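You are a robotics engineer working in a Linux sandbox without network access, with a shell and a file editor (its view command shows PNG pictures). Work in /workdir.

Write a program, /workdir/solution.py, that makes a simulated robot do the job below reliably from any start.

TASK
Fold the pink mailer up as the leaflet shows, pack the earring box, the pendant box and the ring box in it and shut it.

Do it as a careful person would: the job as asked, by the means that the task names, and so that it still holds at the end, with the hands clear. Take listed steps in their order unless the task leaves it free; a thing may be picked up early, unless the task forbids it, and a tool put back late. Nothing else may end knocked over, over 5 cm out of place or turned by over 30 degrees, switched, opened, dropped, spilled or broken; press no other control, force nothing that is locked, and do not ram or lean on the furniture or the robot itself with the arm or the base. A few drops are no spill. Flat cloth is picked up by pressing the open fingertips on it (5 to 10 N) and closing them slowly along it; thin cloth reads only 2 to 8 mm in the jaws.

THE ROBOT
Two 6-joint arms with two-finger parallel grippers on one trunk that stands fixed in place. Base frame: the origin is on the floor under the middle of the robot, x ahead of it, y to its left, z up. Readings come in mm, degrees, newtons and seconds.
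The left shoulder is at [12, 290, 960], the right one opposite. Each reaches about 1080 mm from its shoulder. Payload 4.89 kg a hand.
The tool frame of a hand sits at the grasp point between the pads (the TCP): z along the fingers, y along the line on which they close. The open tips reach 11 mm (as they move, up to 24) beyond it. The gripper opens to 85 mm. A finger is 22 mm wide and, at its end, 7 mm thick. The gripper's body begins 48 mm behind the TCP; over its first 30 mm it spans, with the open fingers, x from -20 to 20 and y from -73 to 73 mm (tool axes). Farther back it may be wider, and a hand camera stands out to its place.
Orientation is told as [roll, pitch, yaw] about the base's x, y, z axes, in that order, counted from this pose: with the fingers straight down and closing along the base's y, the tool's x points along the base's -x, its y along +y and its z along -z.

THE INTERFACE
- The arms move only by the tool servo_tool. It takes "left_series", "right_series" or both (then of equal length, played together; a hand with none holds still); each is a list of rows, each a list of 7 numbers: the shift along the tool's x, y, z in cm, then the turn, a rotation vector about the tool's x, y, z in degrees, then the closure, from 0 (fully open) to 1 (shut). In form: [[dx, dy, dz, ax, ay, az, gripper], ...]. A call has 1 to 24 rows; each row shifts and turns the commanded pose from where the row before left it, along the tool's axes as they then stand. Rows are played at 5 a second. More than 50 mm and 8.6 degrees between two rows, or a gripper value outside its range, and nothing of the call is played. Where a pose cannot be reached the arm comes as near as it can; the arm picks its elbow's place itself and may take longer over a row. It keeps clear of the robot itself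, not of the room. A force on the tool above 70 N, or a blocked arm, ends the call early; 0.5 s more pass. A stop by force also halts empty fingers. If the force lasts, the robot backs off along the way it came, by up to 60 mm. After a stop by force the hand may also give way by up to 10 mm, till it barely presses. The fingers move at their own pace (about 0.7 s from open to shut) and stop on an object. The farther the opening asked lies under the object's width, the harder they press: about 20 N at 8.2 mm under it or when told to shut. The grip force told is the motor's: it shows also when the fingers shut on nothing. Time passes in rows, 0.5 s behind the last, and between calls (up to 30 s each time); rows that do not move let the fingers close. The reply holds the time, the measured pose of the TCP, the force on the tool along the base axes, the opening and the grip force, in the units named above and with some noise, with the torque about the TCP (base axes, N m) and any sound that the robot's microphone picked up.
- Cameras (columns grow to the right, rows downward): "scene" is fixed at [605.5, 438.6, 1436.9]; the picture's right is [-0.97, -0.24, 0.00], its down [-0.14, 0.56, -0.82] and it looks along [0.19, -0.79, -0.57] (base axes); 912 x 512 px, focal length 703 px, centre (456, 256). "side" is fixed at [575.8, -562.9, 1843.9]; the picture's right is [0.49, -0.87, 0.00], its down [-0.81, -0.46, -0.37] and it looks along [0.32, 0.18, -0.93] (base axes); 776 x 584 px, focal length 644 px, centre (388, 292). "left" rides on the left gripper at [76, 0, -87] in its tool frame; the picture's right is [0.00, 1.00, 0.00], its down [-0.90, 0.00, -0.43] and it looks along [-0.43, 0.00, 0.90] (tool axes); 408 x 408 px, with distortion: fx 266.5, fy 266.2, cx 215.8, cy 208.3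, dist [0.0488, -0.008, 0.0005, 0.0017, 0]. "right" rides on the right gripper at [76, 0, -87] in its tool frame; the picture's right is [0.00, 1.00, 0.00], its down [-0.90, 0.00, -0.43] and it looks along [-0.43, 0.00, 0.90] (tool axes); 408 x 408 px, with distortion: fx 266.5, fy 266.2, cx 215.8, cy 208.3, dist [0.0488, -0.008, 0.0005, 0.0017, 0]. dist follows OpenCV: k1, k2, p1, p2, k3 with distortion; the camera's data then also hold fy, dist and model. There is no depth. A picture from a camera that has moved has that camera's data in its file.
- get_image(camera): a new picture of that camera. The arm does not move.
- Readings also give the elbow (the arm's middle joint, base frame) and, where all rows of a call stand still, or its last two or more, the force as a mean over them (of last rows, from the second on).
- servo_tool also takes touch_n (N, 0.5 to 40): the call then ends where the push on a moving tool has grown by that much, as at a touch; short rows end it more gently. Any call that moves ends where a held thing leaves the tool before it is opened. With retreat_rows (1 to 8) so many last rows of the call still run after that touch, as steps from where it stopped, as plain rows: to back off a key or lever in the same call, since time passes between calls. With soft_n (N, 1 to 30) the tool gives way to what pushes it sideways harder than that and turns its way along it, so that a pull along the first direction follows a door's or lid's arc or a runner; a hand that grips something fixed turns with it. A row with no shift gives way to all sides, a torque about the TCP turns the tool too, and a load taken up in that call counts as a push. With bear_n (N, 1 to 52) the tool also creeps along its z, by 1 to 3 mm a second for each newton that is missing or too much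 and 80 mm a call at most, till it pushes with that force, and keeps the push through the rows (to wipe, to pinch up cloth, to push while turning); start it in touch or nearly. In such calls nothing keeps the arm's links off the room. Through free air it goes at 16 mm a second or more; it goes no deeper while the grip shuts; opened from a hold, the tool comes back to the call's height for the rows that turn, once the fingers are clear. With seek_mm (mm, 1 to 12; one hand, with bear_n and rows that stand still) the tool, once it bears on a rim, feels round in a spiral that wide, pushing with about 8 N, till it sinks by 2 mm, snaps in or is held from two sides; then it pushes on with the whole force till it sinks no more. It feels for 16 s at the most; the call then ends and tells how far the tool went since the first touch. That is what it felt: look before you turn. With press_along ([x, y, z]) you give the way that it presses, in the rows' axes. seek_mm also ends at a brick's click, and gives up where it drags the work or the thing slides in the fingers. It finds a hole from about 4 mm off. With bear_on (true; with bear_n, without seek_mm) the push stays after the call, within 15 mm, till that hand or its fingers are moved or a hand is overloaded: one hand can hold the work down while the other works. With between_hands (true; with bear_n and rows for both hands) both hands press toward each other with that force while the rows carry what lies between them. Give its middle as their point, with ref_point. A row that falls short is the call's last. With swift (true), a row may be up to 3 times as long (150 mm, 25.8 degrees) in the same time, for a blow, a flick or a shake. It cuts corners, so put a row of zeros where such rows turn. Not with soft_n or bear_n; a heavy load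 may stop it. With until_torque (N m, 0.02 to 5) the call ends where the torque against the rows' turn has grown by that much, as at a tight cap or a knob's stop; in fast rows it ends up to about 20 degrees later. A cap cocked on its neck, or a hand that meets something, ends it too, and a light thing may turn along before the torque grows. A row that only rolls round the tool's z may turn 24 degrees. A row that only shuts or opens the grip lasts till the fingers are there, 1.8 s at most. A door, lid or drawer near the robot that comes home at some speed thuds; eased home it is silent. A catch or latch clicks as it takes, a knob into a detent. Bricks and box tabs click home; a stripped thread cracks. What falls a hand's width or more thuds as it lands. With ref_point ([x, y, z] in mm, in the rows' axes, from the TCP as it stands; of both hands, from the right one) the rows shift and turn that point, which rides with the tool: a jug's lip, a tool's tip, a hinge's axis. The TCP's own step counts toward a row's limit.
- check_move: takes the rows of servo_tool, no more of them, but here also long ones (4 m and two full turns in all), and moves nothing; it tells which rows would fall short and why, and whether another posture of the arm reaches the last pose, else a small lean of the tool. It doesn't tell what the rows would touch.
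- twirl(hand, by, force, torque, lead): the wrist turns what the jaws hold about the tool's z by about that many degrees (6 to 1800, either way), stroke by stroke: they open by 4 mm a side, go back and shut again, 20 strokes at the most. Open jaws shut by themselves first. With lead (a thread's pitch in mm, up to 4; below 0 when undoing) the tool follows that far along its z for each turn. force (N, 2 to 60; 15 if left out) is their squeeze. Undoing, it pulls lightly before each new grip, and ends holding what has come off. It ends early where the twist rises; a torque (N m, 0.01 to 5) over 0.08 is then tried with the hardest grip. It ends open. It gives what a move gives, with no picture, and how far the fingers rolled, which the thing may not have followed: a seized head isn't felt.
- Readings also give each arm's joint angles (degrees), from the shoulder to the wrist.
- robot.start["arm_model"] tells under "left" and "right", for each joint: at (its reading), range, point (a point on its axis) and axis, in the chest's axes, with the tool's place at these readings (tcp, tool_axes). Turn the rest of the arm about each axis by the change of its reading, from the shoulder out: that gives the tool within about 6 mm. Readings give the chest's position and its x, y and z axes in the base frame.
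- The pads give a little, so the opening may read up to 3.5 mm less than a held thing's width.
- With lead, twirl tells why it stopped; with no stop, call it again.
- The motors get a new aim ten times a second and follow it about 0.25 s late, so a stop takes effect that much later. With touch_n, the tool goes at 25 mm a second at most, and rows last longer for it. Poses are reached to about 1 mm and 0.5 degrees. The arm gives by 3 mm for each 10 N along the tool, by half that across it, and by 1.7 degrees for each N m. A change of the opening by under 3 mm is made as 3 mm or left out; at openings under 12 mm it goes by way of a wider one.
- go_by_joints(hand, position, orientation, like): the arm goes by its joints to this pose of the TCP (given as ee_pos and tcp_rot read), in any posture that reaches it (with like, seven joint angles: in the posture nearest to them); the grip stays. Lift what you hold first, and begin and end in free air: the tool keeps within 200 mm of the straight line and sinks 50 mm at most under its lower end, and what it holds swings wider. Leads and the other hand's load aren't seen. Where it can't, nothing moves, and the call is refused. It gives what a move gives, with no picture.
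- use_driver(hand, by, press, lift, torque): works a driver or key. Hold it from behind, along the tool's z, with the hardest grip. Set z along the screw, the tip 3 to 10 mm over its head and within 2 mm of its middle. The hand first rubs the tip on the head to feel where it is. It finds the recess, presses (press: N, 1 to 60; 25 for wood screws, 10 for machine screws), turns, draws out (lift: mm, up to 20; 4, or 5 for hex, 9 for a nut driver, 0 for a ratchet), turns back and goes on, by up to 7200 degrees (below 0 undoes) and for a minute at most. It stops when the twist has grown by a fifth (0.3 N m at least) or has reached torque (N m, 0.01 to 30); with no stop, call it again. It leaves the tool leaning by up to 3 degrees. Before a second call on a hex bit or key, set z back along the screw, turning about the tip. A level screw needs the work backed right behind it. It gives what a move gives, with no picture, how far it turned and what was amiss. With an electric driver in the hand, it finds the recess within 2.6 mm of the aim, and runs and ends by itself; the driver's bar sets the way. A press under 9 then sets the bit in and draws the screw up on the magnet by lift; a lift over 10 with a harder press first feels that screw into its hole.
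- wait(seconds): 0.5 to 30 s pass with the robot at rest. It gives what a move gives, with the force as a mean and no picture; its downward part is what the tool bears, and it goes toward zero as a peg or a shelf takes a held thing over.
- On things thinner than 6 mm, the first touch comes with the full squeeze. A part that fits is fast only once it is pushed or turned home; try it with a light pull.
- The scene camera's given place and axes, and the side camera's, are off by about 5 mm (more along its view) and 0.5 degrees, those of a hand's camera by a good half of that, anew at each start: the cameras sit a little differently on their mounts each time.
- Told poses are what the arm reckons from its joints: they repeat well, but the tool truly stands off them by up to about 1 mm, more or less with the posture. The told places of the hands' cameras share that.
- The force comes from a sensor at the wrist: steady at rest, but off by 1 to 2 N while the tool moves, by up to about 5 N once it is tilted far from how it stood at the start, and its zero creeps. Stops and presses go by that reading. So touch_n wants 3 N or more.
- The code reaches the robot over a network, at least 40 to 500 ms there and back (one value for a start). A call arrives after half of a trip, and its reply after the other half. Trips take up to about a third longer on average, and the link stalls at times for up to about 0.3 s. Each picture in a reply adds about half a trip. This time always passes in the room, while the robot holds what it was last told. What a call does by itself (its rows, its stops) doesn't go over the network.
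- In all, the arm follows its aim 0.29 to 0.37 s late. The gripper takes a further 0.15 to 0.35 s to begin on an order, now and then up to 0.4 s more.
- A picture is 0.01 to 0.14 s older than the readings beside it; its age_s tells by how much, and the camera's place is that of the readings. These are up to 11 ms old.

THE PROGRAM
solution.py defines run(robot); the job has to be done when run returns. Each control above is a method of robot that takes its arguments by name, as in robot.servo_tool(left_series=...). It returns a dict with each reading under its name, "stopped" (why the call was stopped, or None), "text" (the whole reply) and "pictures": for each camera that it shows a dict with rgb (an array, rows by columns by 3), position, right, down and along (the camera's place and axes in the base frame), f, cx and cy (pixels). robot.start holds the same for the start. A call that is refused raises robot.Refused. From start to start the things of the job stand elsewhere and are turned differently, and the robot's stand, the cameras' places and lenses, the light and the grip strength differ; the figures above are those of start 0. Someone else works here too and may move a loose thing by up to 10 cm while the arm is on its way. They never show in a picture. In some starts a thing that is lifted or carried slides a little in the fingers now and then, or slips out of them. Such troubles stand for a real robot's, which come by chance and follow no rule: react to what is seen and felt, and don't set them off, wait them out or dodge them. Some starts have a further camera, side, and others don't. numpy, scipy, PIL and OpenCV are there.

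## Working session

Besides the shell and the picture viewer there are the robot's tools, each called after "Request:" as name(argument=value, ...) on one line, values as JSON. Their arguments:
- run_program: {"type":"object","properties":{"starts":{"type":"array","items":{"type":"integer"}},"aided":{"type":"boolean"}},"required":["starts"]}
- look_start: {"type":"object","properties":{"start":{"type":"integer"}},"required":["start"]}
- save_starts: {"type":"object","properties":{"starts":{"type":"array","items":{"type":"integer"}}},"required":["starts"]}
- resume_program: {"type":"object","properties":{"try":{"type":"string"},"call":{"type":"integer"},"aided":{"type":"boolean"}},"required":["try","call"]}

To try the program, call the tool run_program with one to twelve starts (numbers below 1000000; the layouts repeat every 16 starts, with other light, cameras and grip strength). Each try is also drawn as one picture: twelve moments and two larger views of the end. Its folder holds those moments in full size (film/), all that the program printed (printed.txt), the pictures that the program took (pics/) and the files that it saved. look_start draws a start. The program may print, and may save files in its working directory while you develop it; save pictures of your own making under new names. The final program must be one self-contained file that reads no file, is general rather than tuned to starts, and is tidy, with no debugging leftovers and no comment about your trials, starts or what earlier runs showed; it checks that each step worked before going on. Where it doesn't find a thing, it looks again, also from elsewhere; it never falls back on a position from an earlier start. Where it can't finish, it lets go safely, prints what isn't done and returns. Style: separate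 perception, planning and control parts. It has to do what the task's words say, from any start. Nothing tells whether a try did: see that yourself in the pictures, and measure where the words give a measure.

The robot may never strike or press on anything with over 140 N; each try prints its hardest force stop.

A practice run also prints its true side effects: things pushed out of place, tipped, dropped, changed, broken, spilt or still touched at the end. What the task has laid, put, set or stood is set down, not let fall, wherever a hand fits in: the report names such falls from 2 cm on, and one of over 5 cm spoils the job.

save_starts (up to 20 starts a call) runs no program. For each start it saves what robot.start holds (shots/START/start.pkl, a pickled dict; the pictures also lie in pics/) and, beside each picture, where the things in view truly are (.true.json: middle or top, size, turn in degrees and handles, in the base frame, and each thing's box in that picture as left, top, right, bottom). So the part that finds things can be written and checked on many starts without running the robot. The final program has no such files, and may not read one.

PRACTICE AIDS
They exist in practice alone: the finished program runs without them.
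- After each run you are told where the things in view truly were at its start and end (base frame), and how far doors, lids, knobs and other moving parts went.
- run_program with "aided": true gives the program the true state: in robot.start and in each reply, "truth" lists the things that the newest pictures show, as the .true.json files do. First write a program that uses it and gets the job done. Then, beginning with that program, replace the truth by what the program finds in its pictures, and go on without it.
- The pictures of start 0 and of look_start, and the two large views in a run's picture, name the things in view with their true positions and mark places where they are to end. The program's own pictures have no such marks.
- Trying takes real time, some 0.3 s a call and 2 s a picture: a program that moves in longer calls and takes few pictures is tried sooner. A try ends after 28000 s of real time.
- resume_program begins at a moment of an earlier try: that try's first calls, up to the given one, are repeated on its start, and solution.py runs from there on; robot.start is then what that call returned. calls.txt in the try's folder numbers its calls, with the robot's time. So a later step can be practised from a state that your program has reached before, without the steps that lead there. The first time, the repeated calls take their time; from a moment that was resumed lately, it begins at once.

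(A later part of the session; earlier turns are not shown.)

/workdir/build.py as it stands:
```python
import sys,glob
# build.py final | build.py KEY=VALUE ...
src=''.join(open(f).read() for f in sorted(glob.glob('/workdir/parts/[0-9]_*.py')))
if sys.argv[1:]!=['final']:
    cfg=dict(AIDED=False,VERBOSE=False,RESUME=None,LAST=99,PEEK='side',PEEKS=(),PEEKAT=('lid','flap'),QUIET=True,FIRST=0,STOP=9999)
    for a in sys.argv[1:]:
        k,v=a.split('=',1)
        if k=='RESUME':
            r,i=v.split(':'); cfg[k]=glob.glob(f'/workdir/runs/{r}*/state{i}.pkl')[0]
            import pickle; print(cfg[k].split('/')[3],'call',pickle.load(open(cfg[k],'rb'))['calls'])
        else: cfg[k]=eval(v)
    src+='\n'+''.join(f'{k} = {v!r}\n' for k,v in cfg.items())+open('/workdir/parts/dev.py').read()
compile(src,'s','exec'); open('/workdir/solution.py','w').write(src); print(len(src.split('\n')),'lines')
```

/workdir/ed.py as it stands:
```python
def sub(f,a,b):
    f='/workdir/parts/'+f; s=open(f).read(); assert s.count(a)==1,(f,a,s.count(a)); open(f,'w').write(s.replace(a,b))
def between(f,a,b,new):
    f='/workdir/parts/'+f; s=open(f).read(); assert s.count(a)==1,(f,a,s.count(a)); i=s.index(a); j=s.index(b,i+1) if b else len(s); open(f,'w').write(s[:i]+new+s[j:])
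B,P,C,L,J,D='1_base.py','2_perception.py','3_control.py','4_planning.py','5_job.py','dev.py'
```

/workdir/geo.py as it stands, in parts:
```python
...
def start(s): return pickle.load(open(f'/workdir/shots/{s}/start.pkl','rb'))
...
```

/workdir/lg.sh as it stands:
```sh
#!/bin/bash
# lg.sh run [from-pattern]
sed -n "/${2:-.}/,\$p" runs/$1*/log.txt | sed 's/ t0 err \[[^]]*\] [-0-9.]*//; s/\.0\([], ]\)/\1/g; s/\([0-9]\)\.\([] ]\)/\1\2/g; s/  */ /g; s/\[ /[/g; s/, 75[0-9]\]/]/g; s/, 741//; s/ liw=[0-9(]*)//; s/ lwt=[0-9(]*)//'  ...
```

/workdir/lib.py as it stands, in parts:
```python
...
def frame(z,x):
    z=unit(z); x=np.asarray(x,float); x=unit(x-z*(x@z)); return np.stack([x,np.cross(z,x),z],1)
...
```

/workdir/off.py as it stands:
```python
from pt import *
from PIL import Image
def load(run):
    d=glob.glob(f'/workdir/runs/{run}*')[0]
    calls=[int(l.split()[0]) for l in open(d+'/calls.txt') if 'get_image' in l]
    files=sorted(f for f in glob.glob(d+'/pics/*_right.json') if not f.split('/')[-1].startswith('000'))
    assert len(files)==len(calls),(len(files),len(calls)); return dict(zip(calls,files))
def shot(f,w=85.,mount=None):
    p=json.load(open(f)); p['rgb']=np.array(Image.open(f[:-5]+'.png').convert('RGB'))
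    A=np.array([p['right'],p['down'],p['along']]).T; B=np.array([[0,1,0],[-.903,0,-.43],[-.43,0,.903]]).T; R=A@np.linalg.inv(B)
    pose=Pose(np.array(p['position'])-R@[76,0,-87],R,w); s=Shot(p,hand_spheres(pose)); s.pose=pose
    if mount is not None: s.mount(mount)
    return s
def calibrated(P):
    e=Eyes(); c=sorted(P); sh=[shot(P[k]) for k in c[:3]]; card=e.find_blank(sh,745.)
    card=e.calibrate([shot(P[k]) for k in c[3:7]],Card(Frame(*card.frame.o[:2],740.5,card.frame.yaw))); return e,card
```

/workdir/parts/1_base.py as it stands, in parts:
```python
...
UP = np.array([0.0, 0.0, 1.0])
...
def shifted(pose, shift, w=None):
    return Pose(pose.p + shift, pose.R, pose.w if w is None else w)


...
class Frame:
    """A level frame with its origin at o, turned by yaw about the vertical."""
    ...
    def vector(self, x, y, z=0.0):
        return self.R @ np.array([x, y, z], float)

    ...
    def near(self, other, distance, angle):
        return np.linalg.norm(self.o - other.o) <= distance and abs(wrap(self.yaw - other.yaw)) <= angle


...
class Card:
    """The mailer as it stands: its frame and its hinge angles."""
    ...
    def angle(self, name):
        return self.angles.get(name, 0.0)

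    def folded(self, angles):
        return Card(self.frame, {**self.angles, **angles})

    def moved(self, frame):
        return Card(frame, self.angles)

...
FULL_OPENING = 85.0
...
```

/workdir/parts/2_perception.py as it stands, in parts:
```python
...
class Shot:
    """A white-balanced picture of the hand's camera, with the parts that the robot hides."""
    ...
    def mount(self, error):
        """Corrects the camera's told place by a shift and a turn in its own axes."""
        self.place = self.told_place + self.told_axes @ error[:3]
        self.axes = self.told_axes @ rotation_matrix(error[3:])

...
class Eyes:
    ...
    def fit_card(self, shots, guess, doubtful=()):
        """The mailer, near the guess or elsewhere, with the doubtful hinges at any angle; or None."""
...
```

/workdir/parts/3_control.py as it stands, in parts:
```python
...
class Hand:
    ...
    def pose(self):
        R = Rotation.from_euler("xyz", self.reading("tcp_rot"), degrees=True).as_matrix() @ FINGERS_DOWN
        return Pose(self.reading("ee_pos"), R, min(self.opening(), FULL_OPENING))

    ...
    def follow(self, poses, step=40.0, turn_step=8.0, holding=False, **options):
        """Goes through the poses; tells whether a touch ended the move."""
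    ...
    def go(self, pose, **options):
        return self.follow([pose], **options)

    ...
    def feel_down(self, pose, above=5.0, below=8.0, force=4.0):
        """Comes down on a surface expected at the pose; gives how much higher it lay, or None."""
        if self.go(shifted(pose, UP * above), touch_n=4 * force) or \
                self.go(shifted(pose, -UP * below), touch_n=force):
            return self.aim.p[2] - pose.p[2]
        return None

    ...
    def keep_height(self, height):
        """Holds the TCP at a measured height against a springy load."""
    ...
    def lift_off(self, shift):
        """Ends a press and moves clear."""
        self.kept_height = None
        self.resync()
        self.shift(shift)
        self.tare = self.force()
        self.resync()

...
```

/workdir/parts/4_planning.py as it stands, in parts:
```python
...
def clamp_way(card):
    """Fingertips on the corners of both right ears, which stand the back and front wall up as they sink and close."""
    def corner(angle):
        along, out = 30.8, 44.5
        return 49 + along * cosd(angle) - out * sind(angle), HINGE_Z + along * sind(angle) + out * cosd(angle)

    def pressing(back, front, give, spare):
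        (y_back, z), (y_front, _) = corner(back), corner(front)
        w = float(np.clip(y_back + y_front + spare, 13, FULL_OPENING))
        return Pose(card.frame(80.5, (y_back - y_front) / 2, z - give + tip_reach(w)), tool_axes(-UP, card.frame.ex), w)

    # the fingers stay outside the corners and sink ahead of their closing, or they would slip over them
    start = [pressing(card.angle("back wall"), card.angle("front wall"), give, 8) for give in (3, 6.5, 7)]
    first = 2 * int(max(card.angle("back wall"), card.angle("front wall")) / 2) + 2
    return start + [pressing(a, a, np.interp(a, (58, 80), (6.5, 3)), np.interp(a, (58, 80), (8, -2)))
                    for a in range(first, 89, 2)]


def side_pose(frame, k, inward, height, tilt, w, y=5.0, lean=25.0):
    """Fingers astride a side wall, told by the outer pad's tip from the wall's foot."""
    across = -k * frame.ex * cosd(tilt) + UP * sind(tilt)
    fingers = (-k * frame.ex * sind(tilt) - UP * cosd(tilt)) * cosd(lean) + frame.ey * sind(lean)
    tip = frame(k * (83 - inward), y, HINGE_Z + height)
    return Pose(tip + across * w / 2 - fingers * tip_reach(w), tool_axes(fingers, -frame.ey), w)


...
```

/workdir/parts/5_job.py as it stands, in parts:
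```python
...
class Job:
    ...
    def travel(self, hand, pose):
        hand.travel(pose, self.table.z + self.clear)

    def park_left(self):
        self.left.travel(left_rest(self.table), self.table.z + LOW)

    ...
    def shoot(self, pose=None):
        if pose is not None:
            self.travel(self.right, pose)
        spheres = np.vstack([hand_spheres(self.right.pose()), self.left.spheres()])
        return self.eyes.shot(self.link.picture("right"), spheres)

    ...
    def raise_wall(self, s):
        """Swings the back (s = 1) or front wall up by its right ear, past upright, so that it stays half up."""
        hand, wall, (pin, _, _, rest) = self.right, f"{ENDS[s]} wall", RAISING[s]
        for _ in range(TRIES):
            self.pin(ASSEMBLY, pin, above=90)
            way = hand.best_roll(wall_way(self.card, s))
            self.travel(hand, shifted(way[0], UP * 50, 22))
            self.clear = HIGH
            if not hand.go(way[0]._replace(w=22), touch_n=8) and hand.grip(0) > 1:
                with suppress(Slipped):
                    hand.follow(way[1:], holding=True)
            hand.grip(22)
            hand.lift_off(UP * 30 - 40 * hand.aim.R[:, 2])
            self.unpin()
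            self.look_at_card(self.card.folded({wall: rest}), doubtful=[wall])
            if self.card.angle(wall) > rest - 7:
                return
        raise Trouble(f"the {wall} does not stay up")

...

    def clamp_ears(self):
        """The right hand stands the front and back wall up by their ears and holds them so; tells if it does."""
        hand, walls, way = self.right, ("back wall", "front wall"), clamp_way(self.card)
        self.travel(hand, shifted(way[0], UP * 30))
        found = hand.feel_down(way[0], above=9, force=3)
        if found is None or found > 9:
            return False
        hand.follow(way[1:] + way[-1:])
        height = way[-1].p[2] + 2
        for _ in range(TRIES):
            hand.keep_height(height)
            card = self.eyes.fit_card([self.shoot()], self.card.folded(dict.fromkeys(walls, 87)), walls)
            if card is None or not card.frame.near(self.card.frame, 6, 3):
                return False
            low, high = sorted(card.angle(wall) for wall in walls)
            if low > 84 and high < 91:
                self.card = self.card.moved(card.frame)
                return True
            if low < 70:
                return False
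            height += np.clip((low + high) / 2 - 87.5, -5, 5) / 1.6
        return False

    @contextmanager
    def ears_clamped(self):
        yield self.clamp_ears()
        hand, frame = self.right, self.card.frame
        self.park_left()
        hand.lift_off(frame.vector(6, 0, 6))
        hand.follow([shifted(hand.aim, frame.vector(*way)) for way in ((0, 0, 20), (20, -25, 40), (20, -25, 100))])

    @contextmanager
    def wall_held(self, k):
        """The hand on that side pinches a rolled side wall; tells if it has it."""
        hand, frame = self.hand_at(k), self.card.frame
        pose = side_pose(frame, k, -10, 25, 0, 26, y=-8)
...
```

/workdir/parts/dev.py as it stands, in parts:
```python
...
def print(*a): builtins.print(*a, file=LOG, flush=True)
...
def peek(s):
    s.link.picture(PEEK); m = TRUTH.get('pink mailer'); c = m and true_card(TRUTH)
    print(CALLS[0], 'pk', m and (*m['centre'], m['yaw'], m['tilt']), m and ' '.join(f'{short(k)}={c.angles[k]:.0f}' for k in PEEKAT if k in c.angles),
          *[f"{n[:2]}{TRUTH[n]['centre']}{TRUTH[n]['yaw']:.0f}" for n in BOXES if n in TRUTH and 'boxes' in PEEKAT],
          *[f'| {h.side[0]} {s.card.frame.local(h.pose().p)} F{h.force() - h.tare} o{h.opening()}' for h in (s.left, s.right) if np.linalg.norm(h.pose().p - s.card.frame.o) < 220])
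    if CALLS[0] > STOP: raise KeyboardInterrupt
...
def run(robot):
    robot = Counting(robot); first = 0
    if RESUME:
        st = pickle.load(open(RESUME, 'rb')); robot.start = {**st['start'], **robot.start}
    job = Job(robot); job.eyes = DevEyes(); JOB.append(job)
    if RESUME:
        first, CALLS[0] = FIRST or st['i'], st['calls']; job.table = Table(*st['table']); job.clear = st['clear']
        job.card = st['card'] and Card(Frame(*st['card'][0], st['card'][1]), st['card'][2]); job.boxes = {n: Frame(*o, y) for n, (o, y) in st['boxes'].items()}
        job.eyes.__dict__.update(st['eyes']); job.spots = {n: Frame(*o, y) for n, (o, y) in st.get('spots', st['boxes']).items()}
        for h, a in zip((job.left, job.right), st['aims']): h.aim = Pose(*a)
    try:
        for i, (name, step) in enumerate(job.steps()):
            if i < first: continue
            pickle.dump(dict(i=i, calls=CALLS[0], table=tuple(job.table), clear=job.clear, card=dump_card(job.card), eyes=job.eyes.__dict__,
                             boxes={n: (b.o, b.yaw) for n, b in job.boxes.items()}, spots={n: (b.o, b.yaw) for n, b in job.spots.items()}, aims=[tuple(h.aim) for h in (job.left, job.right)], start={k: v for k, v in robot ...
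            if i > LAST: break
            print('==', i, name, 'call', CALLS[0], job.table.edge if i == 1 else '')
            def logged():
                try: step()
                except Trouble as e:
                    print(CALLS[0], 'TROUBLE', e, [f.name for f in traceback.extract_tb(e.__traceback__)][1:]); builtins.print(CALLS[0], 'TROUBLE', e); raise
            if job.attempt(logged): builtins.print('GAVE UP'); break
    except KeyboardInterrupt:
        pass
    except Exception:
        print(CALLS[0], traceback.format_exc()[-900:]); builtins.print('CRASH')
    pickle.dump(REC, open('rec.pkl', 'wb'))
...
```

View /workdir/pics/a.png

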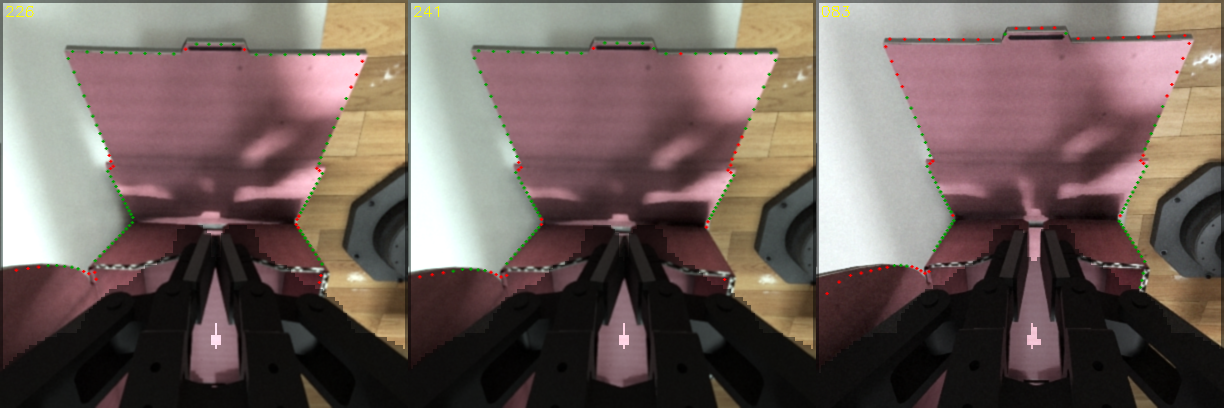

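```bash
cd /workdir; cat > t.py <<'E'
from off import *
A={'flap':66,'left outer wall':41,'right outer wall':35,'back wall':43,'front wall':49,**{f'{a} {b} ear':88 for a in('left','right') for b in('front','back')}}
W=('back wall','front wall','right outer wall','lid','right wing')
def show(c): return c and [round(float(c.angle(w)),1) for w in W]
for st in range(96,104):
    P=load(f'084_start{st}'); e,c=calibrated(P); ks=sorted(P); out=[]
    for i,k in enumerate(ks):
        s=shot(P[k],14,e.mount)
        if 200<k<300 and abs(s.pose.p[2]-797)<4 and len(out)<4:
            if not out: card=e.fit_card([shot(P[j],mount=e.mount) for j in ks[i-2:i]],Card(Frame(s.pose.p[0],-338,740.5,-91),A),W[:3])
            g=card.folded(dict.fromkeys(W[:2],87))
            out.append((k,round(s.pose.p[2],1).item(),show(e.fit_card([s],g,W[:3]))[:2],show(e.fit_card([s],g.folded({'lid':-8}),W[:4]))[:4]))
    print(st,*out)
for d in sorted(glob.glob('runs/08[03]*')):
    for r in pickle.load(open(d+'/rec.pkl','rb')):
        if r['line'][-2]=='clamp_ears':
            s=Shot(r['pic'],r['spheres']); s.mount(r['mount']); e.mount=r['mount']; T=r['truth']; g=Card(Frame(*r['guess'][0],r['guess'][1]),r['guess'][2])
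            t=[T.get('pink mailer '+w,{}).get('now') for w in W[:4]]; c=e.fit_card([s],g.folded({W[2]:t[2] or 37,'lid':-8}),W[:4])
            print(d[5:],t,'new',show(c)[:4])
E
python3 t.py
```

```text
96 (223, 797.4, [87.4, 89.1], [87.8, 89.0, 32.0, -10.7])
97 (223, 797.2, [45.1, 48.6], [45.2, 48.6, 33.4, -12.6]) (237, 797.4, [85.5, 88.8], [88.4, 88.6, 33.5, -12.3])
98 (228, 797.0, [88.3, 89.3], [88.5, 89.2, 31.8, -13.5]) (242, 797.4, [87.9, 89.2], [88.2, 89.2, 31.7, -14.7])
99 (238, 797.0, [43.0, 48.4], [43.1, 48.4, 31.6, 52.1]) (252, 797.6, [86.7, 88.3], [87.0, 88.3, 32.1, -12.0])
100 (234, 797.8, [86.1, 88.4], [86.3, 88.6, 32.3, -11.0])
101 (235, 797.3, [84.5, 90.2], [87.2, 90.2, 32.1, -8.3])
102 (229, 797.1, [84.3, 100.8], [88.5, 89.5, 31.9, -12.3])
103 (226, 797.4, [80.5, 87.5], [80.5, 87.4, 33.4, -4.4]) (229, 795.8, [81.7, 88.4], [81.9, 90.1, 33.4, -3.7]) (235, 795.4, [83.2, 88.6], [82.5, 90.4, 33.3, -4.5]) (241, 795.0, [83.1, 101.5], [83.2, 91.5, 33.3, -8.0])
080_start32 [88.4, 89.0, 41.1, -9.3] new [88.0, 89.5, 40.6, -11.0]
080_start35 [86.0, 87.5, 41.9, -4.7] new [85.9, 87.9, 39.9, -10.2]
080_start37 [88.2, 88.4, 40.9, -8.7] new [88.1, 88.4, 39.8, -12.3]
080_start38 [87.3, 87.8, 40.1, -8.1] new [86.5, 87.6, 40.5, -8.9]
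080_start40 [88.4, 88.8, 40.9, -9.5] new [88.6, 88.8, 40.1, -13.5]
080_start42 [86.9, 87.4, 41.1, -6.7] new [87.2, 87.3, 40.0, -10.4]
080_start43 [87.3, 87.3, 40.7, -7.1] new [87.0, 87.7, 40.9, -10.0]
080_start47 [40.3, 44.1, 40.8, 0.2] new [40.8, 45.8, 39.5, -14.3]
080_start47 [81.1, 47.7, 40.6, -0.8] new [81.9, 47.9, 40.0, -5.6]
080_start47 [87.9, 87.8, 40.5, -9.0] new [87.3, 87.4, 39.1, -18.4]
083_start47 [88.6, 88.9, 32.6, -9.6] new [88.9, 88.8, 32.0, -10.5]
```

```bash
cd /workdir; cat > mkstate.py <<'E'
# mkstate.py run stage : state before the first clamp of a final-build run
from off import *
run=sys.argv[1]; d=glob.glob(f'/workdir/runs/{run}*')[0]; P=load(run); e,c=calibrated(P); ks=sorted(P)
A={'flap':66,'left outer wall':41,'right outer wall':35,'back wall':43,'front wall':49,**{f'{a} {b} ear':88 for a in('left','right') for b in('front','back')}}
i=next(i for i,k in enumerate(ks) if k>200 and abs(shot(P[k]).pose.p[2]-797)<4); x=shot(P[ks[i]]).pose.p[0]
card=e.fit_card([shot(P[j],mount=e.mount) for j in ks[i-2:i]],Card(Frame(x,-338,740.5,-91),A),('back wall','front wall','right outer wall'))
st=pickle.load(open('runs/080_start47/state7.pkl','rb'))
st.update(calls=ks[i-1]-1,table=(740.5,596. if x<680 else 646.),card=(card.frame.o,card.frame.yaw,card.angles),eyes=e.__dict__,aims=[]); st['start']={k:v for k,v in st['start'].items() if k in('arm_model','chest axes','chest position')}
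pickle.dump(st,open(d+'/state7.pkl','wb')); print(run,st['calls'],card.frame.o,card.frame.yaw,[round(card.angle(w),1) for w in('back wall','front wall')])
print([(l.split()[0],l.split()[1]) for l in open(d+'/calls.txt') if ks[i-1]<=int(l.split()[0])<=ks[i]])
E
for s in 97 99 103 102; do python3 mkstate.py 084_start$s; done
python3 - <<'E'
from ed import *
sub(J,"        hand.follow(way[1:] + way[-1:])\n        height","        for pose in way[1:]: hand.go(pose); self.peek()  # TEMP\n        height")
E
python3 build.py RESUME=084_start97:7 LAST=7 "PEEK='scene'" STOP=262 "PEEKAT=('back wall','front wall','right back ear','right front ear')"
```

```text
084_start97 215 [ 653.77 -337.08  740.5 ] -90.42354787234147 [np.float64(44.3), np.float64(47.4)]
[('216', '550.6'), ('217', '554.1'), ('218', '556.0'), ('219', '557.6'), ('220', '598.5'), ('221', '600.0'), ('222', '601.8'), ('223', '602.1')]
084_start99 227 [ 700.82 -338.23  740.5 ] -91.98021011529299 [np.float64(42.5), np.float64(47.5)]
[('228', '534.9'), ('229', '538.2'), ('230', '539.8'), ('231', '541.3'), ('232', '559.7'), ('233', '561.2'), ('234', '562.9'), ('235', '564.5'), ('236', '566.1'), ('237', '567.7'), ('238', '568.0')]
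084_start103 219 [ 698.6  -337.14  740.5 ] -91.42741177096823 [np.float64(43.2), np.float64(46.7)]
[('220', '477.9'), ('221', '481.0'), ('222', '482.5'), ('223', '483.8'), ('224', '495.9'), ('225', '508.4'), ('226', '508.5')]
084_start102 221 [ 652.76 -336.85  740.5 ] -90.67455634980517 [np.float64(42.6), np.float64(46.7)]
[('222', '505.6'), ('223', '508.7'), ('224', '510.3'), ('225', '511.7'), ('226', '524.7'), ('227', '526.3'), ('228', '527.8'), ('229', '527.9')]
084_start97 call 215
1972 lines
```

Request:
resume_program(try="084_start97", call=215, aided=true)

```text
start 97: the program ran to its end; ended at 655 s after 49 calls; force stops 0; side effects: mailer right front ear is still touched; mailer right back ear is still touched; mailer right dust is still touched; picture: runs/085_start97/film.png
truly, at the start (base frame, mm): pink mailer middle [758.0, -342.0, 741.0], turned -85.0 degrees; earring box middle [636.0, -87.0, 750.0], turned 158.0 degrees; pink mailer inside top [762.0, -341.0, 743.0], turned -85.0 degrees; pendant box middle [651.0, -187.0, 749.0], turned 51.0 degrees; ring box middle [899.0, -168.0, 752.0], turned 45.0 degrees; polish jar middle [705.0, 15.0, 760.0], turned -90.0 degrees; cleaner bottle middle [705.0, -42.0, 773.0], turned -90.0 degrees; wax stick middle [763.0, 15.0, 763.0], turned -90.0 degrees; ear back tin middle [767.0, -42.0, 760.0], turned -90.0 degrees; dusting brush middle [815.0, 15.0, 772.0], turned -90.0 degrees; buffing block middle [843.0, -42.0, 758.0], turned -90.0 degrees; pink mailer left inner wall middle [745.0, -181.0, 741.0], turned to 0.0 degrees (shut 90.0, open 0.0); yellow cloth middle [831.0, 178.0, 756.0], its own corners [[731.0, 209.0, 752.0], [751.0, 140.0, 752.0], [916.0, 164.0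, 741.0], [904.0, 260.0, 741.0]], 29% lying open; pink mailer left wall top middle [747.0, -207.0, 741.0], turned to -0.0 degrees (shut 90.0, open 0.0); pink mailer left front ear middle [679.0, -247.0, 741.0], turned to -0.0 degrees (shut 90.0, open 0.0); pink mailer left outer wall middle [749.0, -235.0, 741.0], turned to -0.0 degrees (shut 90.0, open 0.0)
truly, at the end (base frame, mm): pink mailer middle [653.0, -336.0, 742.0], turned -90.0 degrees; earring box middle [822.0, -745.0, 750.0], turned 180.0 degrees; pink mailer inside top [657.0, -336.0, 743.0], turned -90.0 degrees; pendant box middle [651.0, -745.0, 749.0], turned 90.0 degrees; ring box middle [736.0, -745.0, 752.0], turned 0.0 degrees; pink mailer right back ear middle [683.0, -417.0, 766.0], turned to 88.8 degrees (shut 90.0, open 0.0); pink mailer right front ear middle [623.0, -417.0, 766.0], turned to 88.2 degrees (shut 90.0, open 0.0); pink mailer right outer wall middle [653.0, -440.0, 755.0], turned to 33.8 degrees (shut 90.0, open 0.0); pink mailer right wall top middle [653.0, -462.0, 770.0], turned to 1.0 degrees (shut 90.0, open 0.0); pink mailer right inner wall middle [653.0, -484.0, 786.0], turned to 1.0 degrees (shut 90.0, open 0.0); pink mailer right lid wing middle [714.0, -425.0, 837.0], turned to -0.4 degrees (shut 90.0, open 0.0); pink mailer back wall middle [705.0, -336.0, 766.0], turned to 84.8 degrees (shut 90.0, open 0.0); pink mailer front wall middle [602.0, -336.0, 765.0], turned to 85.2 degrees (shut 90.0, open 0.0); pink mailer lid middle [714.0, -336.0, 836.0], turned to -3.8 degrees (shut 90.0, open 0.0); pink mailer tuck flap middle [704.0, -337.0, 894.0], turned to 65.8 degrees (shut 90.0, open 0.0); pink mailer left back ear middle [684.0, -256.0, 766.0], turned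 to 88.9 degrees (shut 90.0, open 0.0)
truly, parts that move: pink mailer left inner wall turns from 90 (shut) to 0 (open) degrees: 0 at the start, -0.6 to 5.8 on the way, 1.1 at the end; pink mailer left wall top turns from 90 (shut) to 0 (open) degrees: -0 at the start, -0.8 to 6.7 on the way, 1.1 at the end; pink mailer left front ear turns from 90 (shut) to 0 (open) degrees: -0 at the start, -0.1 to 168.9 on the way, 89.4 at the end; pink mailer left outer wall turns from 90 (shut) to 0 (open) degrees: -0 at the start, -0.2 to 86.7 on the way, 40.1 at the end; pink mailer right front ear turns from 90 (shut) to 0 (open) degrees: -0 at the start, -0 to 170.3 on the way, 88.2 at the end; pink mailer front wall turns from 90 (shut) to 0 (open) degrees: 0 at the start, 0 to 92.9 on the way, 85.2 at the end; pink mailer right wall top turns from 90 (shut) to 0 (open) degrees: -0 at the start, -0 to 6.5 on the way, 1 at the end; pink mailer right outer wall turns from 90 (shut) to 0 (open) degrees: -0 at the start, -0 to 87.3 on the way, 33.8 at the end
```

```bash
cd /workdir; ./lg.sh 085 . 150 | sed 's/pk ([^)]*)//'; awk 'NR>218{printf "%.1f ", $2-t} {t=$2}' runs/085*/calls.txt
```

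```text
== 7 rolling the left wall over call 215 
220  bw=44 fw=48 rbe=89 rfe=89 | r [80.4 1.5 62.5] F[0.5 -1 7.9] o85.8
222  bw=46 fw=49 rbe=88 rfe=88 | r [81.2 1.6 62.1] F[0.1 -1.1 8.3] o86.1
224  bw=52 fw=52 rbe=89 rfe=89 | r [80.5 0.2 62.5] F[0.4 -0.8 6.9] o82.9
226  bw=55 fw=56 rbe=89 rfe=89 | r [80.6 0.9 63.4] F[0.3 0.2 6.7] o78.4
228  bw=58 fw=57 rbe=89 rfe=89 | r [80.6 0.4 64.3] F[0.2 -0.4 6.6] o74.2
230  bw=59 fw=59 rbe=89 rfe=89 | r [80.6 0.5 64.8] F[0.1 0 7.3] o72.0
232  bw=61 fw=61 rbe=89 rfe=89 | r [80.8 0 65.2] F[0.1 -0.1 8.1] o68.5
234  bw=64 fw=64 rbe=89 rfe=89 | r [80.8 0.2 65.5] F[0.4 -0.5 7.6] o64.0
236  bw=66 fw=66 rbe=89 rfe=89 | r [80.6 0.4 65.7] F[0.2 0.1 7.7] o60.5
238  bw=69 fw=69 rbe=89 rfe=89 | r [80.6 -0.1 65.9] F[0.3 -0.4 7.5] o55.0
240  bw=70 fw=70 rbe=89 rfe=88 | r [80.7 0.9 66.4] F[0.1 0.3 7.5] o51.2
242  bw=71 fw=71 rbe=89 rfe=88 | r [80.6 0.6 66.8] F[0.1 -0.4 7.7] o46.7
244  bw=72 fw=72 rbe=89 rfe=88 | r [80.5 0.6 67.6] F[0.4 -0.5 8.3] o41.9
246  bw=74 fw=74 rbe=89 rfe=88 | r [80.5 0.4 67.2] F[0.4 -0.3 8.4] o38.4
248  bw=77 fw=77 rbe=89 rfe=88 | r [80.4 0.1 66.2] F[0.8 -0.2 8 ] o33.3
250  bw=79 fw=79 rbe=89 rfe=88 | r [80.6 0.5 65.8] F[-0.7 0.1 7.8] o30.4
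252  bw=81 fw=80 rbe=89 rfe=89 | r [80.4 0.1 64.9] F[0.4 -0.4 7.6] o26.2
254  bw=82 fw=80 rbe=89 rfe=88 | r [80.7 0.6 64.2] F[0.9 -0.4 6.9] o22.4
256  bw=82 fw=82 rbe=89 rfe=88 | r [80.8 -0.1 63.3] F[0.1 -0.5 7.3] o18.2
258  bw=83 fw=82 rbe=89 rfe=88 | r [80.8 0.4 62.5] F[0.1 -0.5 8.5] o15.4
260  bw=84 fw=84 rbe=89 rfe=88 | r [80.7 -0.1 61.1] F[-0.1 0 8.6] o13.1
262  bw=84 fw=84 rbe=89 rfe=88 | r [80.7 0.8 60.9] F[-0.1 0.3 11.1] o13.1
264  bw=85 fw=85 rbe=89 rfe=88 | r [80.7 0.9 60 ] F[-0.1 -0.4 12.1] o13.1
1.2 0.4 1.5 0.3 2.0 0.4 1.7 0.3 1.8 0.4 6.1 0.4 2.6 0.5 1.8 0.4 6.2 0.4 6.1 0.3 6.2 0.4 6.2 0.4 6.0 0.3 6.2 0.3 6.2 0.3 6.2 0.3 6.2 0.3 1.8 0.4 6.1 0.4 2.0 0.4 2.0 0.4 1.3 0.4 1.3 0.4 
```

```bash
cd /workdir; python3 - <<'E'
from ed import *
between(L,"    # the fingers stay outside the corners","def side_pose",'''    back, front = card.angle("back wall"), card.angle("front wall")
    way = [pressing(back, front, give, 9) for give in (3, 7.5, 7.5)]
    for angle in np.linspace(max(back, front) + 3, 88, 11):
        pose = pressing(angle, angle, np.interp(angle, (55, 80), (7.5, 6)), np.interp(angle, (65, 88), (10, 7)))
        # the tips must keep their load, or they slip over the corners: sink before closing, close before rising
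        way += [pose._replace(w=way[-1].w) if pose.p[2] < way[-1].p[2] else way[-1]._replace(w=pose.w), pose]
    return way


''')
sub(L,"w = float(np.clip(y_back + y_front + spare, 13, FULL_OPENING))","w = min(y_back + y_front + spare, FULL_OPENING)")
between(J,"    def clamp_ears(self):","    @contextmanager\n    def wall_held",'''    def clamp_ears(self):
        """The right hand stands the front and back wall up by their ears and holds them so; tells if it does."""
        hand, walls, way = self.right, ("back wall", "front wall"), clamp_way(self.card)
        self.travel(hand, shifted(way[0], UP * 30))
        found = hand.feel_down(way[0], above=9, force=3)
        if found is None or found > 9:
            return False
        hand.follow(way[1:])
        self.peek()  # TEMP
        height, upright = way[-1].p[2] + 5, self.card.folded({"back wall": 87, "front wall": 87, "lid": -8})
        for low_enough, high_enough in ((91, 84), (92, 80)):
            hand.keep_height(height)
            card = self.eyes.fit_card([self.shoot()], upright, (*walls, "lid", "right outer wall"))
            self.peek()  # TEMP
            if card is None or not card.frame.near(self.card.frame, 6, 3):
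                return False
            low, high = sorted(card.angle(wall) for wall in walls)
            if low > high_enough and high < low_enough:
                self.card = self.card.moved(card.frame)
                return True
            if low < 70:
                return False
            height += np.clip((low + high) / 2 - 87.5, -3, 3) / 1.6
        return False

    @contextmanager
    def ears_clamped(self):
        held = self.clamp_ears()
        yield held
        hand, frame = self.right, self.card.frame
        self.park_left()
        hand.lift_off(frame.vector(6, 0, 6) if held else UP * 12)
        hand.follow([shifted(hand.aim, frame.vector(*way)) for way in ((0, 0, 20), (20, -25, 40), (20, -25, 100))])

''')
sub(J,"doubtful=[wall])\n",'doubtful=[wall, "right outer wall"])\n')
E
python3 build.py RESUME=084_start97:7 LAST=7 "PEEK='right'" "PEEKAT=('back wall','front wall','right back ear','right front ear','lid')" VERBOSE=True
```

```text
084_start97 call 215
1977 lines
```

Request:
resume_program(try="084_start97", call=215, aided=true)

```text
start 97: the program ran to its end; ended at 647 s after 32 calls; force stops 0; side effects: none; picture: runs/086_start97/film.png
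truly, at the start (base frame, mm): pink mailer middle [758.0, -342.0, 741.0], turned -85.0 degrees; earring box middle [636.0, -87.0, 750.0], turned 158.0 degrees; pink mailer inside top [762.0, -341.0, 743.0], turned -85.0 degrees; pendant box middle [651.0, -187.0, 749.0], turned 51.0 degrees; ring box middle [899.0, -168.0, 752.0], turned 45.0 degrees; polish jar middle [705.0, 15.0, 760.0], turned -90.0 degrees; cleaner bottle middle [705.0, -42.0, 773.0], turned -90.0 degrees; wax stick middle [763.0, 15.0, 763.0], turned -90.0 degrees; ear back tin middle [767.0, -42.0, 760.0], turned -90.0 degrees; dusting brush middle [815.0, 15.0, 772.0], turned -90.0 degrees; buffing block middle [843.0, -42.0, 758.0], turned -90.0 degrees; pink mailer left inner wall middle [745.0, -181.0, 741.0], turned to 0.0 degrees (shut 90.0, open 0.0); yellow cloth middle [831.0, 178.0, 756.0], its own corners [[731.0, 209.0, 752.0], [751.0, 140.0, 752.0], [916.0, 164.0, 741.0], [904.0, 260.0, 741.0]], 29% lying open; pink mailer left wall top middle [747.0, -207.0, 741.0], turned to -0.0 degrees (shut 90.0, open 0.0); pink mailer left front ear middle [679.0, -247.0, 741.0], turned to -0.0 degrees (shut 90.0, open 0.0); pink mailer left outer wall middle [749.0, -235.0, 741.0], turned to -0.0 degrees (shut 90.0, open 0.0)
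truly, at the end (base frame, mm): pink mailer middle [658.0, -339.0, 741.0], turned -89.0 degrees; earring box middle [822.0, -745.0, 750.0], turned 180.0 degrees; pink mailer inside top [662.0, -339.0, 743.0], turned -89.0 degrees; pendant box middle [651.0, -745.0, 749.0], turned 90.0 degrees; ring box middle [736.0, -745.0, 752.0], turned 0.0 degrees; pink mailer tuck flap middle [699.0, -339.0, 894.0], turned to 65.7 degrees (shut 90.0, open 0.0); pink mailer right lid wing middle [715.0, -427.0, 838.0], turned to -1.0 degrees (shut 90.0, open 0.0); pink mailer right inner wall middle [660.0, -487.0, 786.0], turned to 1.1 degrees (shut 90.0, open 0.0); pink mailer lid middle [713.0, -338.0, 837.0], turned to -1.4 degrees (shut 90.0, open 0.0); pink mailer right wall top middle [660.0, -465.0, 770.0], turned to 1.0 degrees (shut 90.0, open 0.0); pink mailer right front ear middle [631.0, -422.0, 764.0], turned to 83.0 degrees (shut 90.0, open 0.0); pink mailer right outer wall middle [659.0, -443.0, 755.0], turned to 33.9 degrees (shut 90.0, open 0.0); pink mailer right back ear middle [688.0, -421.0, 765.0], turned to 83.5 degrees (shut 90.0, open 0.0); pink mailer front wall middle [608.0, -340.0, 765.0], turned to 89.5 degrees (shut 90.0, open 0.0); pink mailer back wall middle [708.0, -338.0, 766.0], turned to 86.8 degrees (shut 90.0, open 0.0); pink mailer left lid wing middle [711.0, -249.0, 838.0], turned to 0.1 degrees (shut 90.0, open 0.0)
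truly, parts that move: pink mailer left inner wall turns from 90 (shut) to 0 (open) degrees: 0 at the start, 0 to 109.5 on the way, 88.1 at the end; pink mailer left wall top turns from 90 (shut) to 0 (open) degrees: -0 at the start, -0 to 97.6 on the way, 91 at the end; pink mailer left front ear turns from 90 (shut) to 0 (open) degrees: -0 at the start, -0 to 89.8 on the way, 89.4 at the end; pink mailer left outer wall turns from 90 (shut) to 0 (open) degrees: -0 at the start, -0 to 90.4 on the way, 89.4 at the end; pink mailer right inner wall turns from 90 (shut) to 0 (open) degrees: 1.1 at the start, 1.1 to 1.1 on the way, 1.1 at the end; pink mailer right front ear turns from 90 (shut) to 0 (open) degrees: 89.1 at the start, 83 to 91 on the way, 83 at the end; pink mailer right wall top turns from 90 (shut) to 0 (open) degrees: 1.1 at the start, 1 to 1.1 on the way, 1 at the end; pink mailer right outer wall turns from 90 (shut) to 0 (open) degrees: 33.7 at the start, 33.7 to 33.9 on the way, 33.9 at the end
```

```bash
cd /workdir; ./lg.sh 086 . 150 | sed 's/pk ([^)]*)//' | grep -v " l \[.*o [0-9.]* $"; awk 'NR>215{printf "%.1f ", $2-t} {t=$2}' runs/086*/calls.txt
```

```text
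== 7 rolling the left wall over call 215 
 216 r [654.6 -417.6 832 ] F [0.7 0.7 0.2] o 85.1 
 217 r [654.8 -417.7 812.1] F [0.4 0.6 -0.2] o 85.1 
 218 r [654.9 -417.6 803.3] F [0.9 0.1 1.1] o 85.1 row 1 force on the tool change 
 219 r [654.2 -418.1 796.8] F [0.6 0.4 11.4] o 19.5 
220  bw=86 fw=91 rbe=89 rfe=88 lid=-6 | r [81 1 56.3] F[-0.1 -0.3 11.2] o19.5
221 card 0.84 [653 -336] -90 bw=86(86) fw=91(91) lid=-6(-7) row=34(34)
222  bw=86 fw=91 rbe=89 rfe=88 lid=-6 | r [81 1 56.3] F[-0.1 -0.3 11.2] o19.5
 223 r [654.2 -418.1 796.8] F [0.7 0.2 11.4] o 19.5 
 224 r [654.3 -418.1 796.9] F [0.7 0.1 9.6] o 19.5 
 225 r [654.3 -418.1 796.9] F [0.6 0.2 9.9] o 19.5 
 226 r [654 -418.1 797.3] F [0.8 0 8.4] o 19.2 
227 card 0.83 [653 -336] -90 bw=86(85) fw=90(90) lid=-6(-7) row=34(34)
228  bw=86 fw=90 rbe=89 rfe=88 lid=-6 | r [81 0.8 56.8] F[0.1 -0.7 8.2] o19.2
228 clamp_ears True
 238 l [655.7 -259.5 816.9] F [-1.1 -0.6 13.3] o 0 click
 242 r [652.4 -423.9 800.3] F [0.2 1.2 1.5] o 17.9 
 243 r [627.4 -443.5 900.1] F [0.9 0.4 0 ] o 17.6 
 244 r [649.9 -334.9 963.5] F [0.7 0.5 -0.3] o 84.8 
 246 r [610.5 -466.3 995.6] F [-0.1 0.1 0.6] o 84.8 
247 card 0.79 [658 -339] -89 rbe=84(88) rfe=83(88)
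3.3 1.8 1.7 36.7 0.3 0.5 0.7 2.0 1.9 1.8 1.8 0.4 0.6 4.8 1.9 5.8 1.2 1.6 1.9 1.2 1.8 1.8 2.4 1.2 1.4 3.8 1.3 1.8 4.4 0.3 3.7 0.3 
```

```bash
cd /workdir; python3 - <<'E'
from ed import *
sub(L,"np.interp(angle, (55, 80), (7.5, 6))","np.interp(angle, (55, 75, 88), (7.5, 6, 4.5))")
sub(J,"""        height, upright = way[-1].p[2] + 5, self.card.folded({"back wall": 87, "front wall": 87, "lid": -8})
        for low_enough, high_enough in ((91, 84), (92, 80)):""","""        height, upright = way[-1].p[2] + 4.5, self.card.folded({"back wall": 87, "front wall": 87, "lid": -8})
        for least, most in ((83, 91), (82, 91), (80, 92)):""")
sub(J,"if low > high_enough and high < low_enough:","if low > least and high < most:")
sub(J,"""            self.peek()  # TEMP
            if card is None""","""            if card is None""")
sub(J,"np.clip((low + high) / 2 - 87.5, -3, 3) / 1.6","np.clip((low + high) / 2 - 87, -2, 2) / 1.6")
E
python3 build.py RESUME=084_start103:7 LAST=7 "PEEK='right'" "PEEKAT=('back wall','front wall','right back ear','right front ear','lid')"; sed -i 's/^RESUME = .*/RESUME = "auto"/' solution.py
python3 - <<'E'
from ed import *
sub(D,"""    if RESUME:
        st = pickle.load(open(RESUME, 'rb'));""","""    if RESUME:
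        st = pickle.load(open(RESUME if RESUME != 'auto' else min(STATES, key=lambda f: abs(STATES[f] - robot.start['t'])), 'rb'));""")
s=open('/workdir/build.py').read()
s=s.replace("""        else: cfg[k]=eval(v)""","""        elif k=='STATES':
            import pickle; cfg['RESUME']='auto'; cfg[k]={}
            for x in v.split(','):
                r,i=x.split(':'); f=glob.glob(f'/workdir/runs/{r}*/state{i}.pkl')[0]; c=pickle.load(open(f,'rb'))['calls']
                cfg[k][f]=next(float(l.split()[1]) for l in open(f.rsplit('/',1)[0]+'/calls.txt') if l.split()[0]==str(c)); print(r,'call',c,cfg[k][f])
        else: cfg[k]=eval(v)""")
open('/workdir/build.py','w').write(s)
E
python3 build.py STATES=084_start103:7,084_start99:7,080_start47:7,084_start102:7 LAST=7 "PEEK='right'" "PEEKAT=('back wall','front wall','right back ear','right front ear','lid')"
```

```text
084_start103 call 219
1976 lines
084_start103 call 219 477.8
084_start99 call 227 534.7
080_start47 call 227 538.3
084_start102 call 221 505.5
1977 lines
```

Request:
resume_program(try="084_start103", call=219, aided=true)

```text
start 103: the program ran to its end; ended at 553 s after 30 calls; force stops 0; side effects: none; picture: runs/087_start103/film.png
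truly, at the start (base frame, mm): pink mailer middle [828.0, -386.0, 741.0], turned -177.0 degrees; earring box middle [735.0, -179.0, 750.0], turned -172.0 degrees; pink mailer inside top [828.0, -390.0, 743.0], turned -177.0 degrees; pendant box middle [852.0, -209.0, 749.0], turned -119.0 degrees; ring box middle [939.0, -151.0, 752.0], turned -13.0 degrees; pink mailer right inner wall middle [667.0, -395.0, 741.0], turned to -0.0 degrees (shut 90.0, open 0.0); pink mailer right wall top middle [693.0, -393.0, 741.0], turned to -0.0 degrees (shut 90.0, open 0.0); pink mailer right back ear middle [731.0, -463.0, 741.0], turned to 0.0 degrees (shut 90.0, open 0.0); pink mailer right outer wall middle [720.0, -392.0, 741.0], turned to -0.0 degrees (shut 90.0, open 0.0); pink mailer right lid wing middle [746.0, -536.0, 741.0], turned to 0.0 degrees (shut 90.0, open 0.0); polish jar middle [755.0, -35.0, 760.0], turned -90.0 degrees; cleaner bottle middle [755.0, -92.0, 773.0], turned -90.0 degrees; pink mailer right front ear middle [723.0, -320.0, 741.0], turned to -0.0 degrees (shut 90.0, open 0.0); wax stick middle [813.0, -35.0, 763.0], turned -90.0 degrees; ear back tin middle [817.0, -92.0, 760.0], turned -90.0 degrees; pink mailer back wall middle [832.0, -459.0, 741.0], turned to -0.0 degrees (shut 90.0, open 0.0)
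truly, at the end (base frame, mm): pink mailer middle [703.0, -338.0, 741.0], turned -91.0 degrees; earring box middle [785.0, -744.0, 750.0], turned 180.0 degrees; pink mailer inside top [707.0, -338.0, 743.0], turned -91.0 degrees; pendant box middle [700.0, -744.0, 749.0], turned -90.0 degrees; ring box middle [701.0, -660.0, 752.0], turned 0.0 degrees; pink mailer tuck flap middle [745.0, -339.0, 894.0], turned to 64.3 degrees (shut 90.0, open 0.0); pink mailer right lid wing middle [757.0, -428.0, 838.0], turned to -1.0 degrees (shut 90.0, open 0.0); pink mailer right inner wall middle [699.0, -486.0, 785.0], turned to 1.1 degrees (shut 90.0, open 0.0); pink mailer lid middle [758.0, -339.0, 837.0], turned to -1.5 degrees (shut 90.0, open 0.0); pink mailer right wall top middle [700.0, -464.0, 770.0], turned to 1.1 degrees (shut 90.0, open 0.0); pink mailer right front ear middle [671.0, -420.0, 765.0], turned to 80.6 degrees (shut 90.0, open 0.0); pink mailer right outer wall middle [700.0, -441.0, 755.0], turned to 33.3 degrees (shut 90.0, open 0.0); pink mailer right back ear middle [731.0, -422.0, 765.0], turned to 80.4 degrees (shut 90.0, open 0.0); pink mailer front wall middle [652.0, -337.0, 765.0], turned to 86.8 degrees (shut 90.0, open 0.0); pink mailer back wall middle [753.0, -339.0, 766.0], turned to 86.6 degrees (shut 90.0, open 0.0); pink mailer left lid wing middle [760.0, -250.0, 838.0], turned to 0.2 degrees (shut 90.0, open 0.0)
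truly, parts that move: pink mailer right inner wall turns from 90 (shut) to 0 (open) degrees: -0 at the start, -0 to 5.6 on the way, 1.1 at the end; pink mailer right wall top turns from 90 (shut) to 0 (open) degrees: -0 at the start, -0 to 6.5 on the way, 1.1 at the end; pink mailer right back ear turns from 90 (shut) to 0 (open) degrees: 0 at the start, 0 to 169.4 on the way, 80.4 at the end; pink mailer right outer wall turns from 90 (shut) to 0 (open) degrees: -0 at the start, -0.1 to 86.8 on the way, 33.3 at the end; pink mailer right lid wing turns from 90 (shut) to 0 (open) degrees: 0 at the start, -1 to 0.7 on the way, -1 at the end; pink mailer right front ear turns from 90 (shut) to 0 (open) degrees: -0 at the start, -0 to 170.2 on the way, 80.6 at the end; pink mailer back wall turns from 90 (shut) to 0 (open) degrees: -0 at the start, -0.2 to 92.8 on the way, 86.6 at the end; pink mailer lid turns from 90 (shut) to 0 (open) degrees: -0 at the start, -3 to 0.5 on the way, -1.5 at the end
```

Request:
resume_program(try="084_start99", call=227, aided=true)

```text
start 99: the program ran to its end; ended at 622 s after 27 calls; force stops 0; side effects: none; picture: runs/088_start99/film.png
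truly, at the start (base frame, mm): pink mailer middle [835.0, -423.0, 741.0], turned -65.0 degrees; earring box middle [717.0, -172.0, 750.0], turned 71.0 degrees; pink mailer inside top [839.0, -421.0, 743.0], turned -65.0 degrees; pendant box middle [936.0, -184.0, 749.0], turned 172.0 degrees; ring box middle [854.0, -213.0, 752.0], turned 134.0 degrees; pink mailer left front ear middle [728.0, -361.0, 741.0], turned to -0.0 degrees (shut 90.0, open 0.0); pink mailer front wall middle [769.0, -453.0, 741.0], turned to 0.0 degrees (shut 90.0, open 0.0); polish jar middle [755.0, -35.0, 760.0], turned -90.0 degrees; cleaner bottle middle [755.0, -92.0, 773.0], turned -90.0 degrees; pink mailer right front ear middle [813.0, -544.0, 741.0], turned to -0.0 degrees (shut 90.0, open 0.0); pink mailer left outer wall middle [790.0, -325.0, 741.0], turned to -0.0 degrees (shut 90.0, open 0.0); pink mailer left wall top middle [778.0, -300.0, 741.0], turned to -0.0 degrees (shut 90.0, open 0.0); wax stick middle [813.0, -35.0, 763.0], turned -90.0 degrees; pink mailer left inner wall middle [767.0, -276.0, 741.0], turned to 0.0 degrees (shut 90.0, open 0.0); ear back tin middle [817.0, -92.0, 760.0], turned -90.0 degrees; dusting brush middle [865.0, -35.0, 772.0], turned -90.0 degrees
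truly, at the end (base frame, mm): pink mailer middle [706.0, -341.0, 741.0], turned -91.0 degrees; earring box middle [702.0, -660.0, 750.0], turned 90.0 degrees; pink mailer inside top [710.0, -342.0, 743.0], turned -91.0 degrees; pendant box middle [785.0, -745.0, 749.0], turned 90.0 degrees; ring box middle [701.0, -745.0, 752.0], turned 90.0 degrees; pink mailer tuck flap middle [746.0, -342.0, 894.0], turned to 65.4 degrees (shut 90.0, open 0.0); pink mailer right lid wing middle [760.0, -431.0, 838.0], turned to -0.9 degrees (shut 90.0, open 0.0); pink mailer right inner wall middle [703.0, -490.0, 784.0], turned to 1.1 degrees (shut 90.0, open 0.0); pink mailer lid middle [761.0, -342.0, 837.0], turned to -1.3 degrees (shut 90.0, open 0.0); pink mailer right wall top middle [704.0, -468.0, 769.0], turned to 1.0 degrees (shut 90.0, open 0.0); pink mailer right front ear middle [676.0, -423.0, 764.0], turned to 83.2 degrees (shut 90.0, open 0.0); pink mailer right outer wall middle [704.0, -445.0, 754.0], turned to 32.3 degrees (shut 90.0, open 0.0); pink mailer right back ear middle [734.0, -425.0, 765.0], turned to 81.5 degrees (shut 90.0, open 0.0); pink mailer front wall middle [657.0, -341.0, 765.0], turned to 89.7 degrees (shut 90.0, open 0.0); pink mailer back wall middle [756.0, -342.0, 766.0], turned to 87.0 degrees (shut 90.0, open 0.0); pink mailer left lid wing middle [762.0, -253.0, 838.0], turned to 0.1 degrees (shut 90.0, open 0.0)
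truly, parts that move: pink mailer left front ear turns from 90 (shut) to 0 (open) degrees: -0 at the start, -0 to 168.8 on the way, 89.4 at the end; pink mailer front wall turns from 90 (shut) to 0 (open) degrees: 0 at the start, 0 to 92.9 on the way, 89.7 at the end; pink mailer right front ear turns from 90 (shut) to 0 (open) degrees: -0 at the start, -0 to 169.4 on the way, 83.2 at the end; pink mailer left outer wall turns from 90 (shut) to 0 (open) degrees: -0 at the start, -0.2 to 90.5 on the way, 89.4 at the end; pink mailer left wall top turns from 90 (shut) to 0 (open) degrees: -0 at the start, -0.5 to 99.5 on the way, 92.2 at the end; pink mailer left inner wall turns from 90 (shut) to 0 (open) degrees: 0 at the start, -0.3 to 109.5 on the way, 86.9 at the end; pink mailer right outer wall turns from 90 (shut) to 0 (open) degrees: -0 at the start, -0 to 86.5 on the way, 32.3 at the end; pink mailer right wall top turns from 90 (shut) to 0 (open) degrees: -0 at the start, -0 to 6.5 on the way, 1 at the end
```

```bash
cd /workdir; for r in 087 088; do ./lg.sh $r . 150 | sed 's/pk ([^)]*)//'; done
```

```text
== 7 rolling the left wall over call 219 
224  bw=81 fw=86 rbe=88 rfe=89 lid=-1 | r [80.1 -0.3 56.3] F[-1 0 7.6] o17.9
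226 card 0.82 [699 -337] -92 bw=79(79) fw=84(85) lid=-1(-5) row=33(34)
228 card 0.82 [699 -337] -92 bw=81(81) fw=85(87) lid=-1(-3) row=33(33)
230 card 0.83 [699 -337] -92 bw=83(82) fw=87(87) lid=-1(-4) row=33(33)
230 clamp_ears True
 240 l [701 -259.6 817.2] F [-2.3 0.5 14 ] o 0 click
249 card 0.77 [703 -338] -91 rbe=80(88) rfe=81(88)
== 7 rolling the left wall over call 227 
232  bw=87 fw=88 rbe=88 rfe=89 lid=-7 | r [80.8 0.9 59.2] F[-0.5 -0.2 12.2] o18.1
235 card 0.86 [701 -338] -92 bw=88(88) fw=90(90) lid=-10(-12) row=32(32)
235 clamp_ears True
 245 l [705.7 -261.9 816.5] F [-0.5 0.4 12.5] o 0 click
254 card 0.82 [706 -341] -91 rbe=82(88) rfe=83(88)
```

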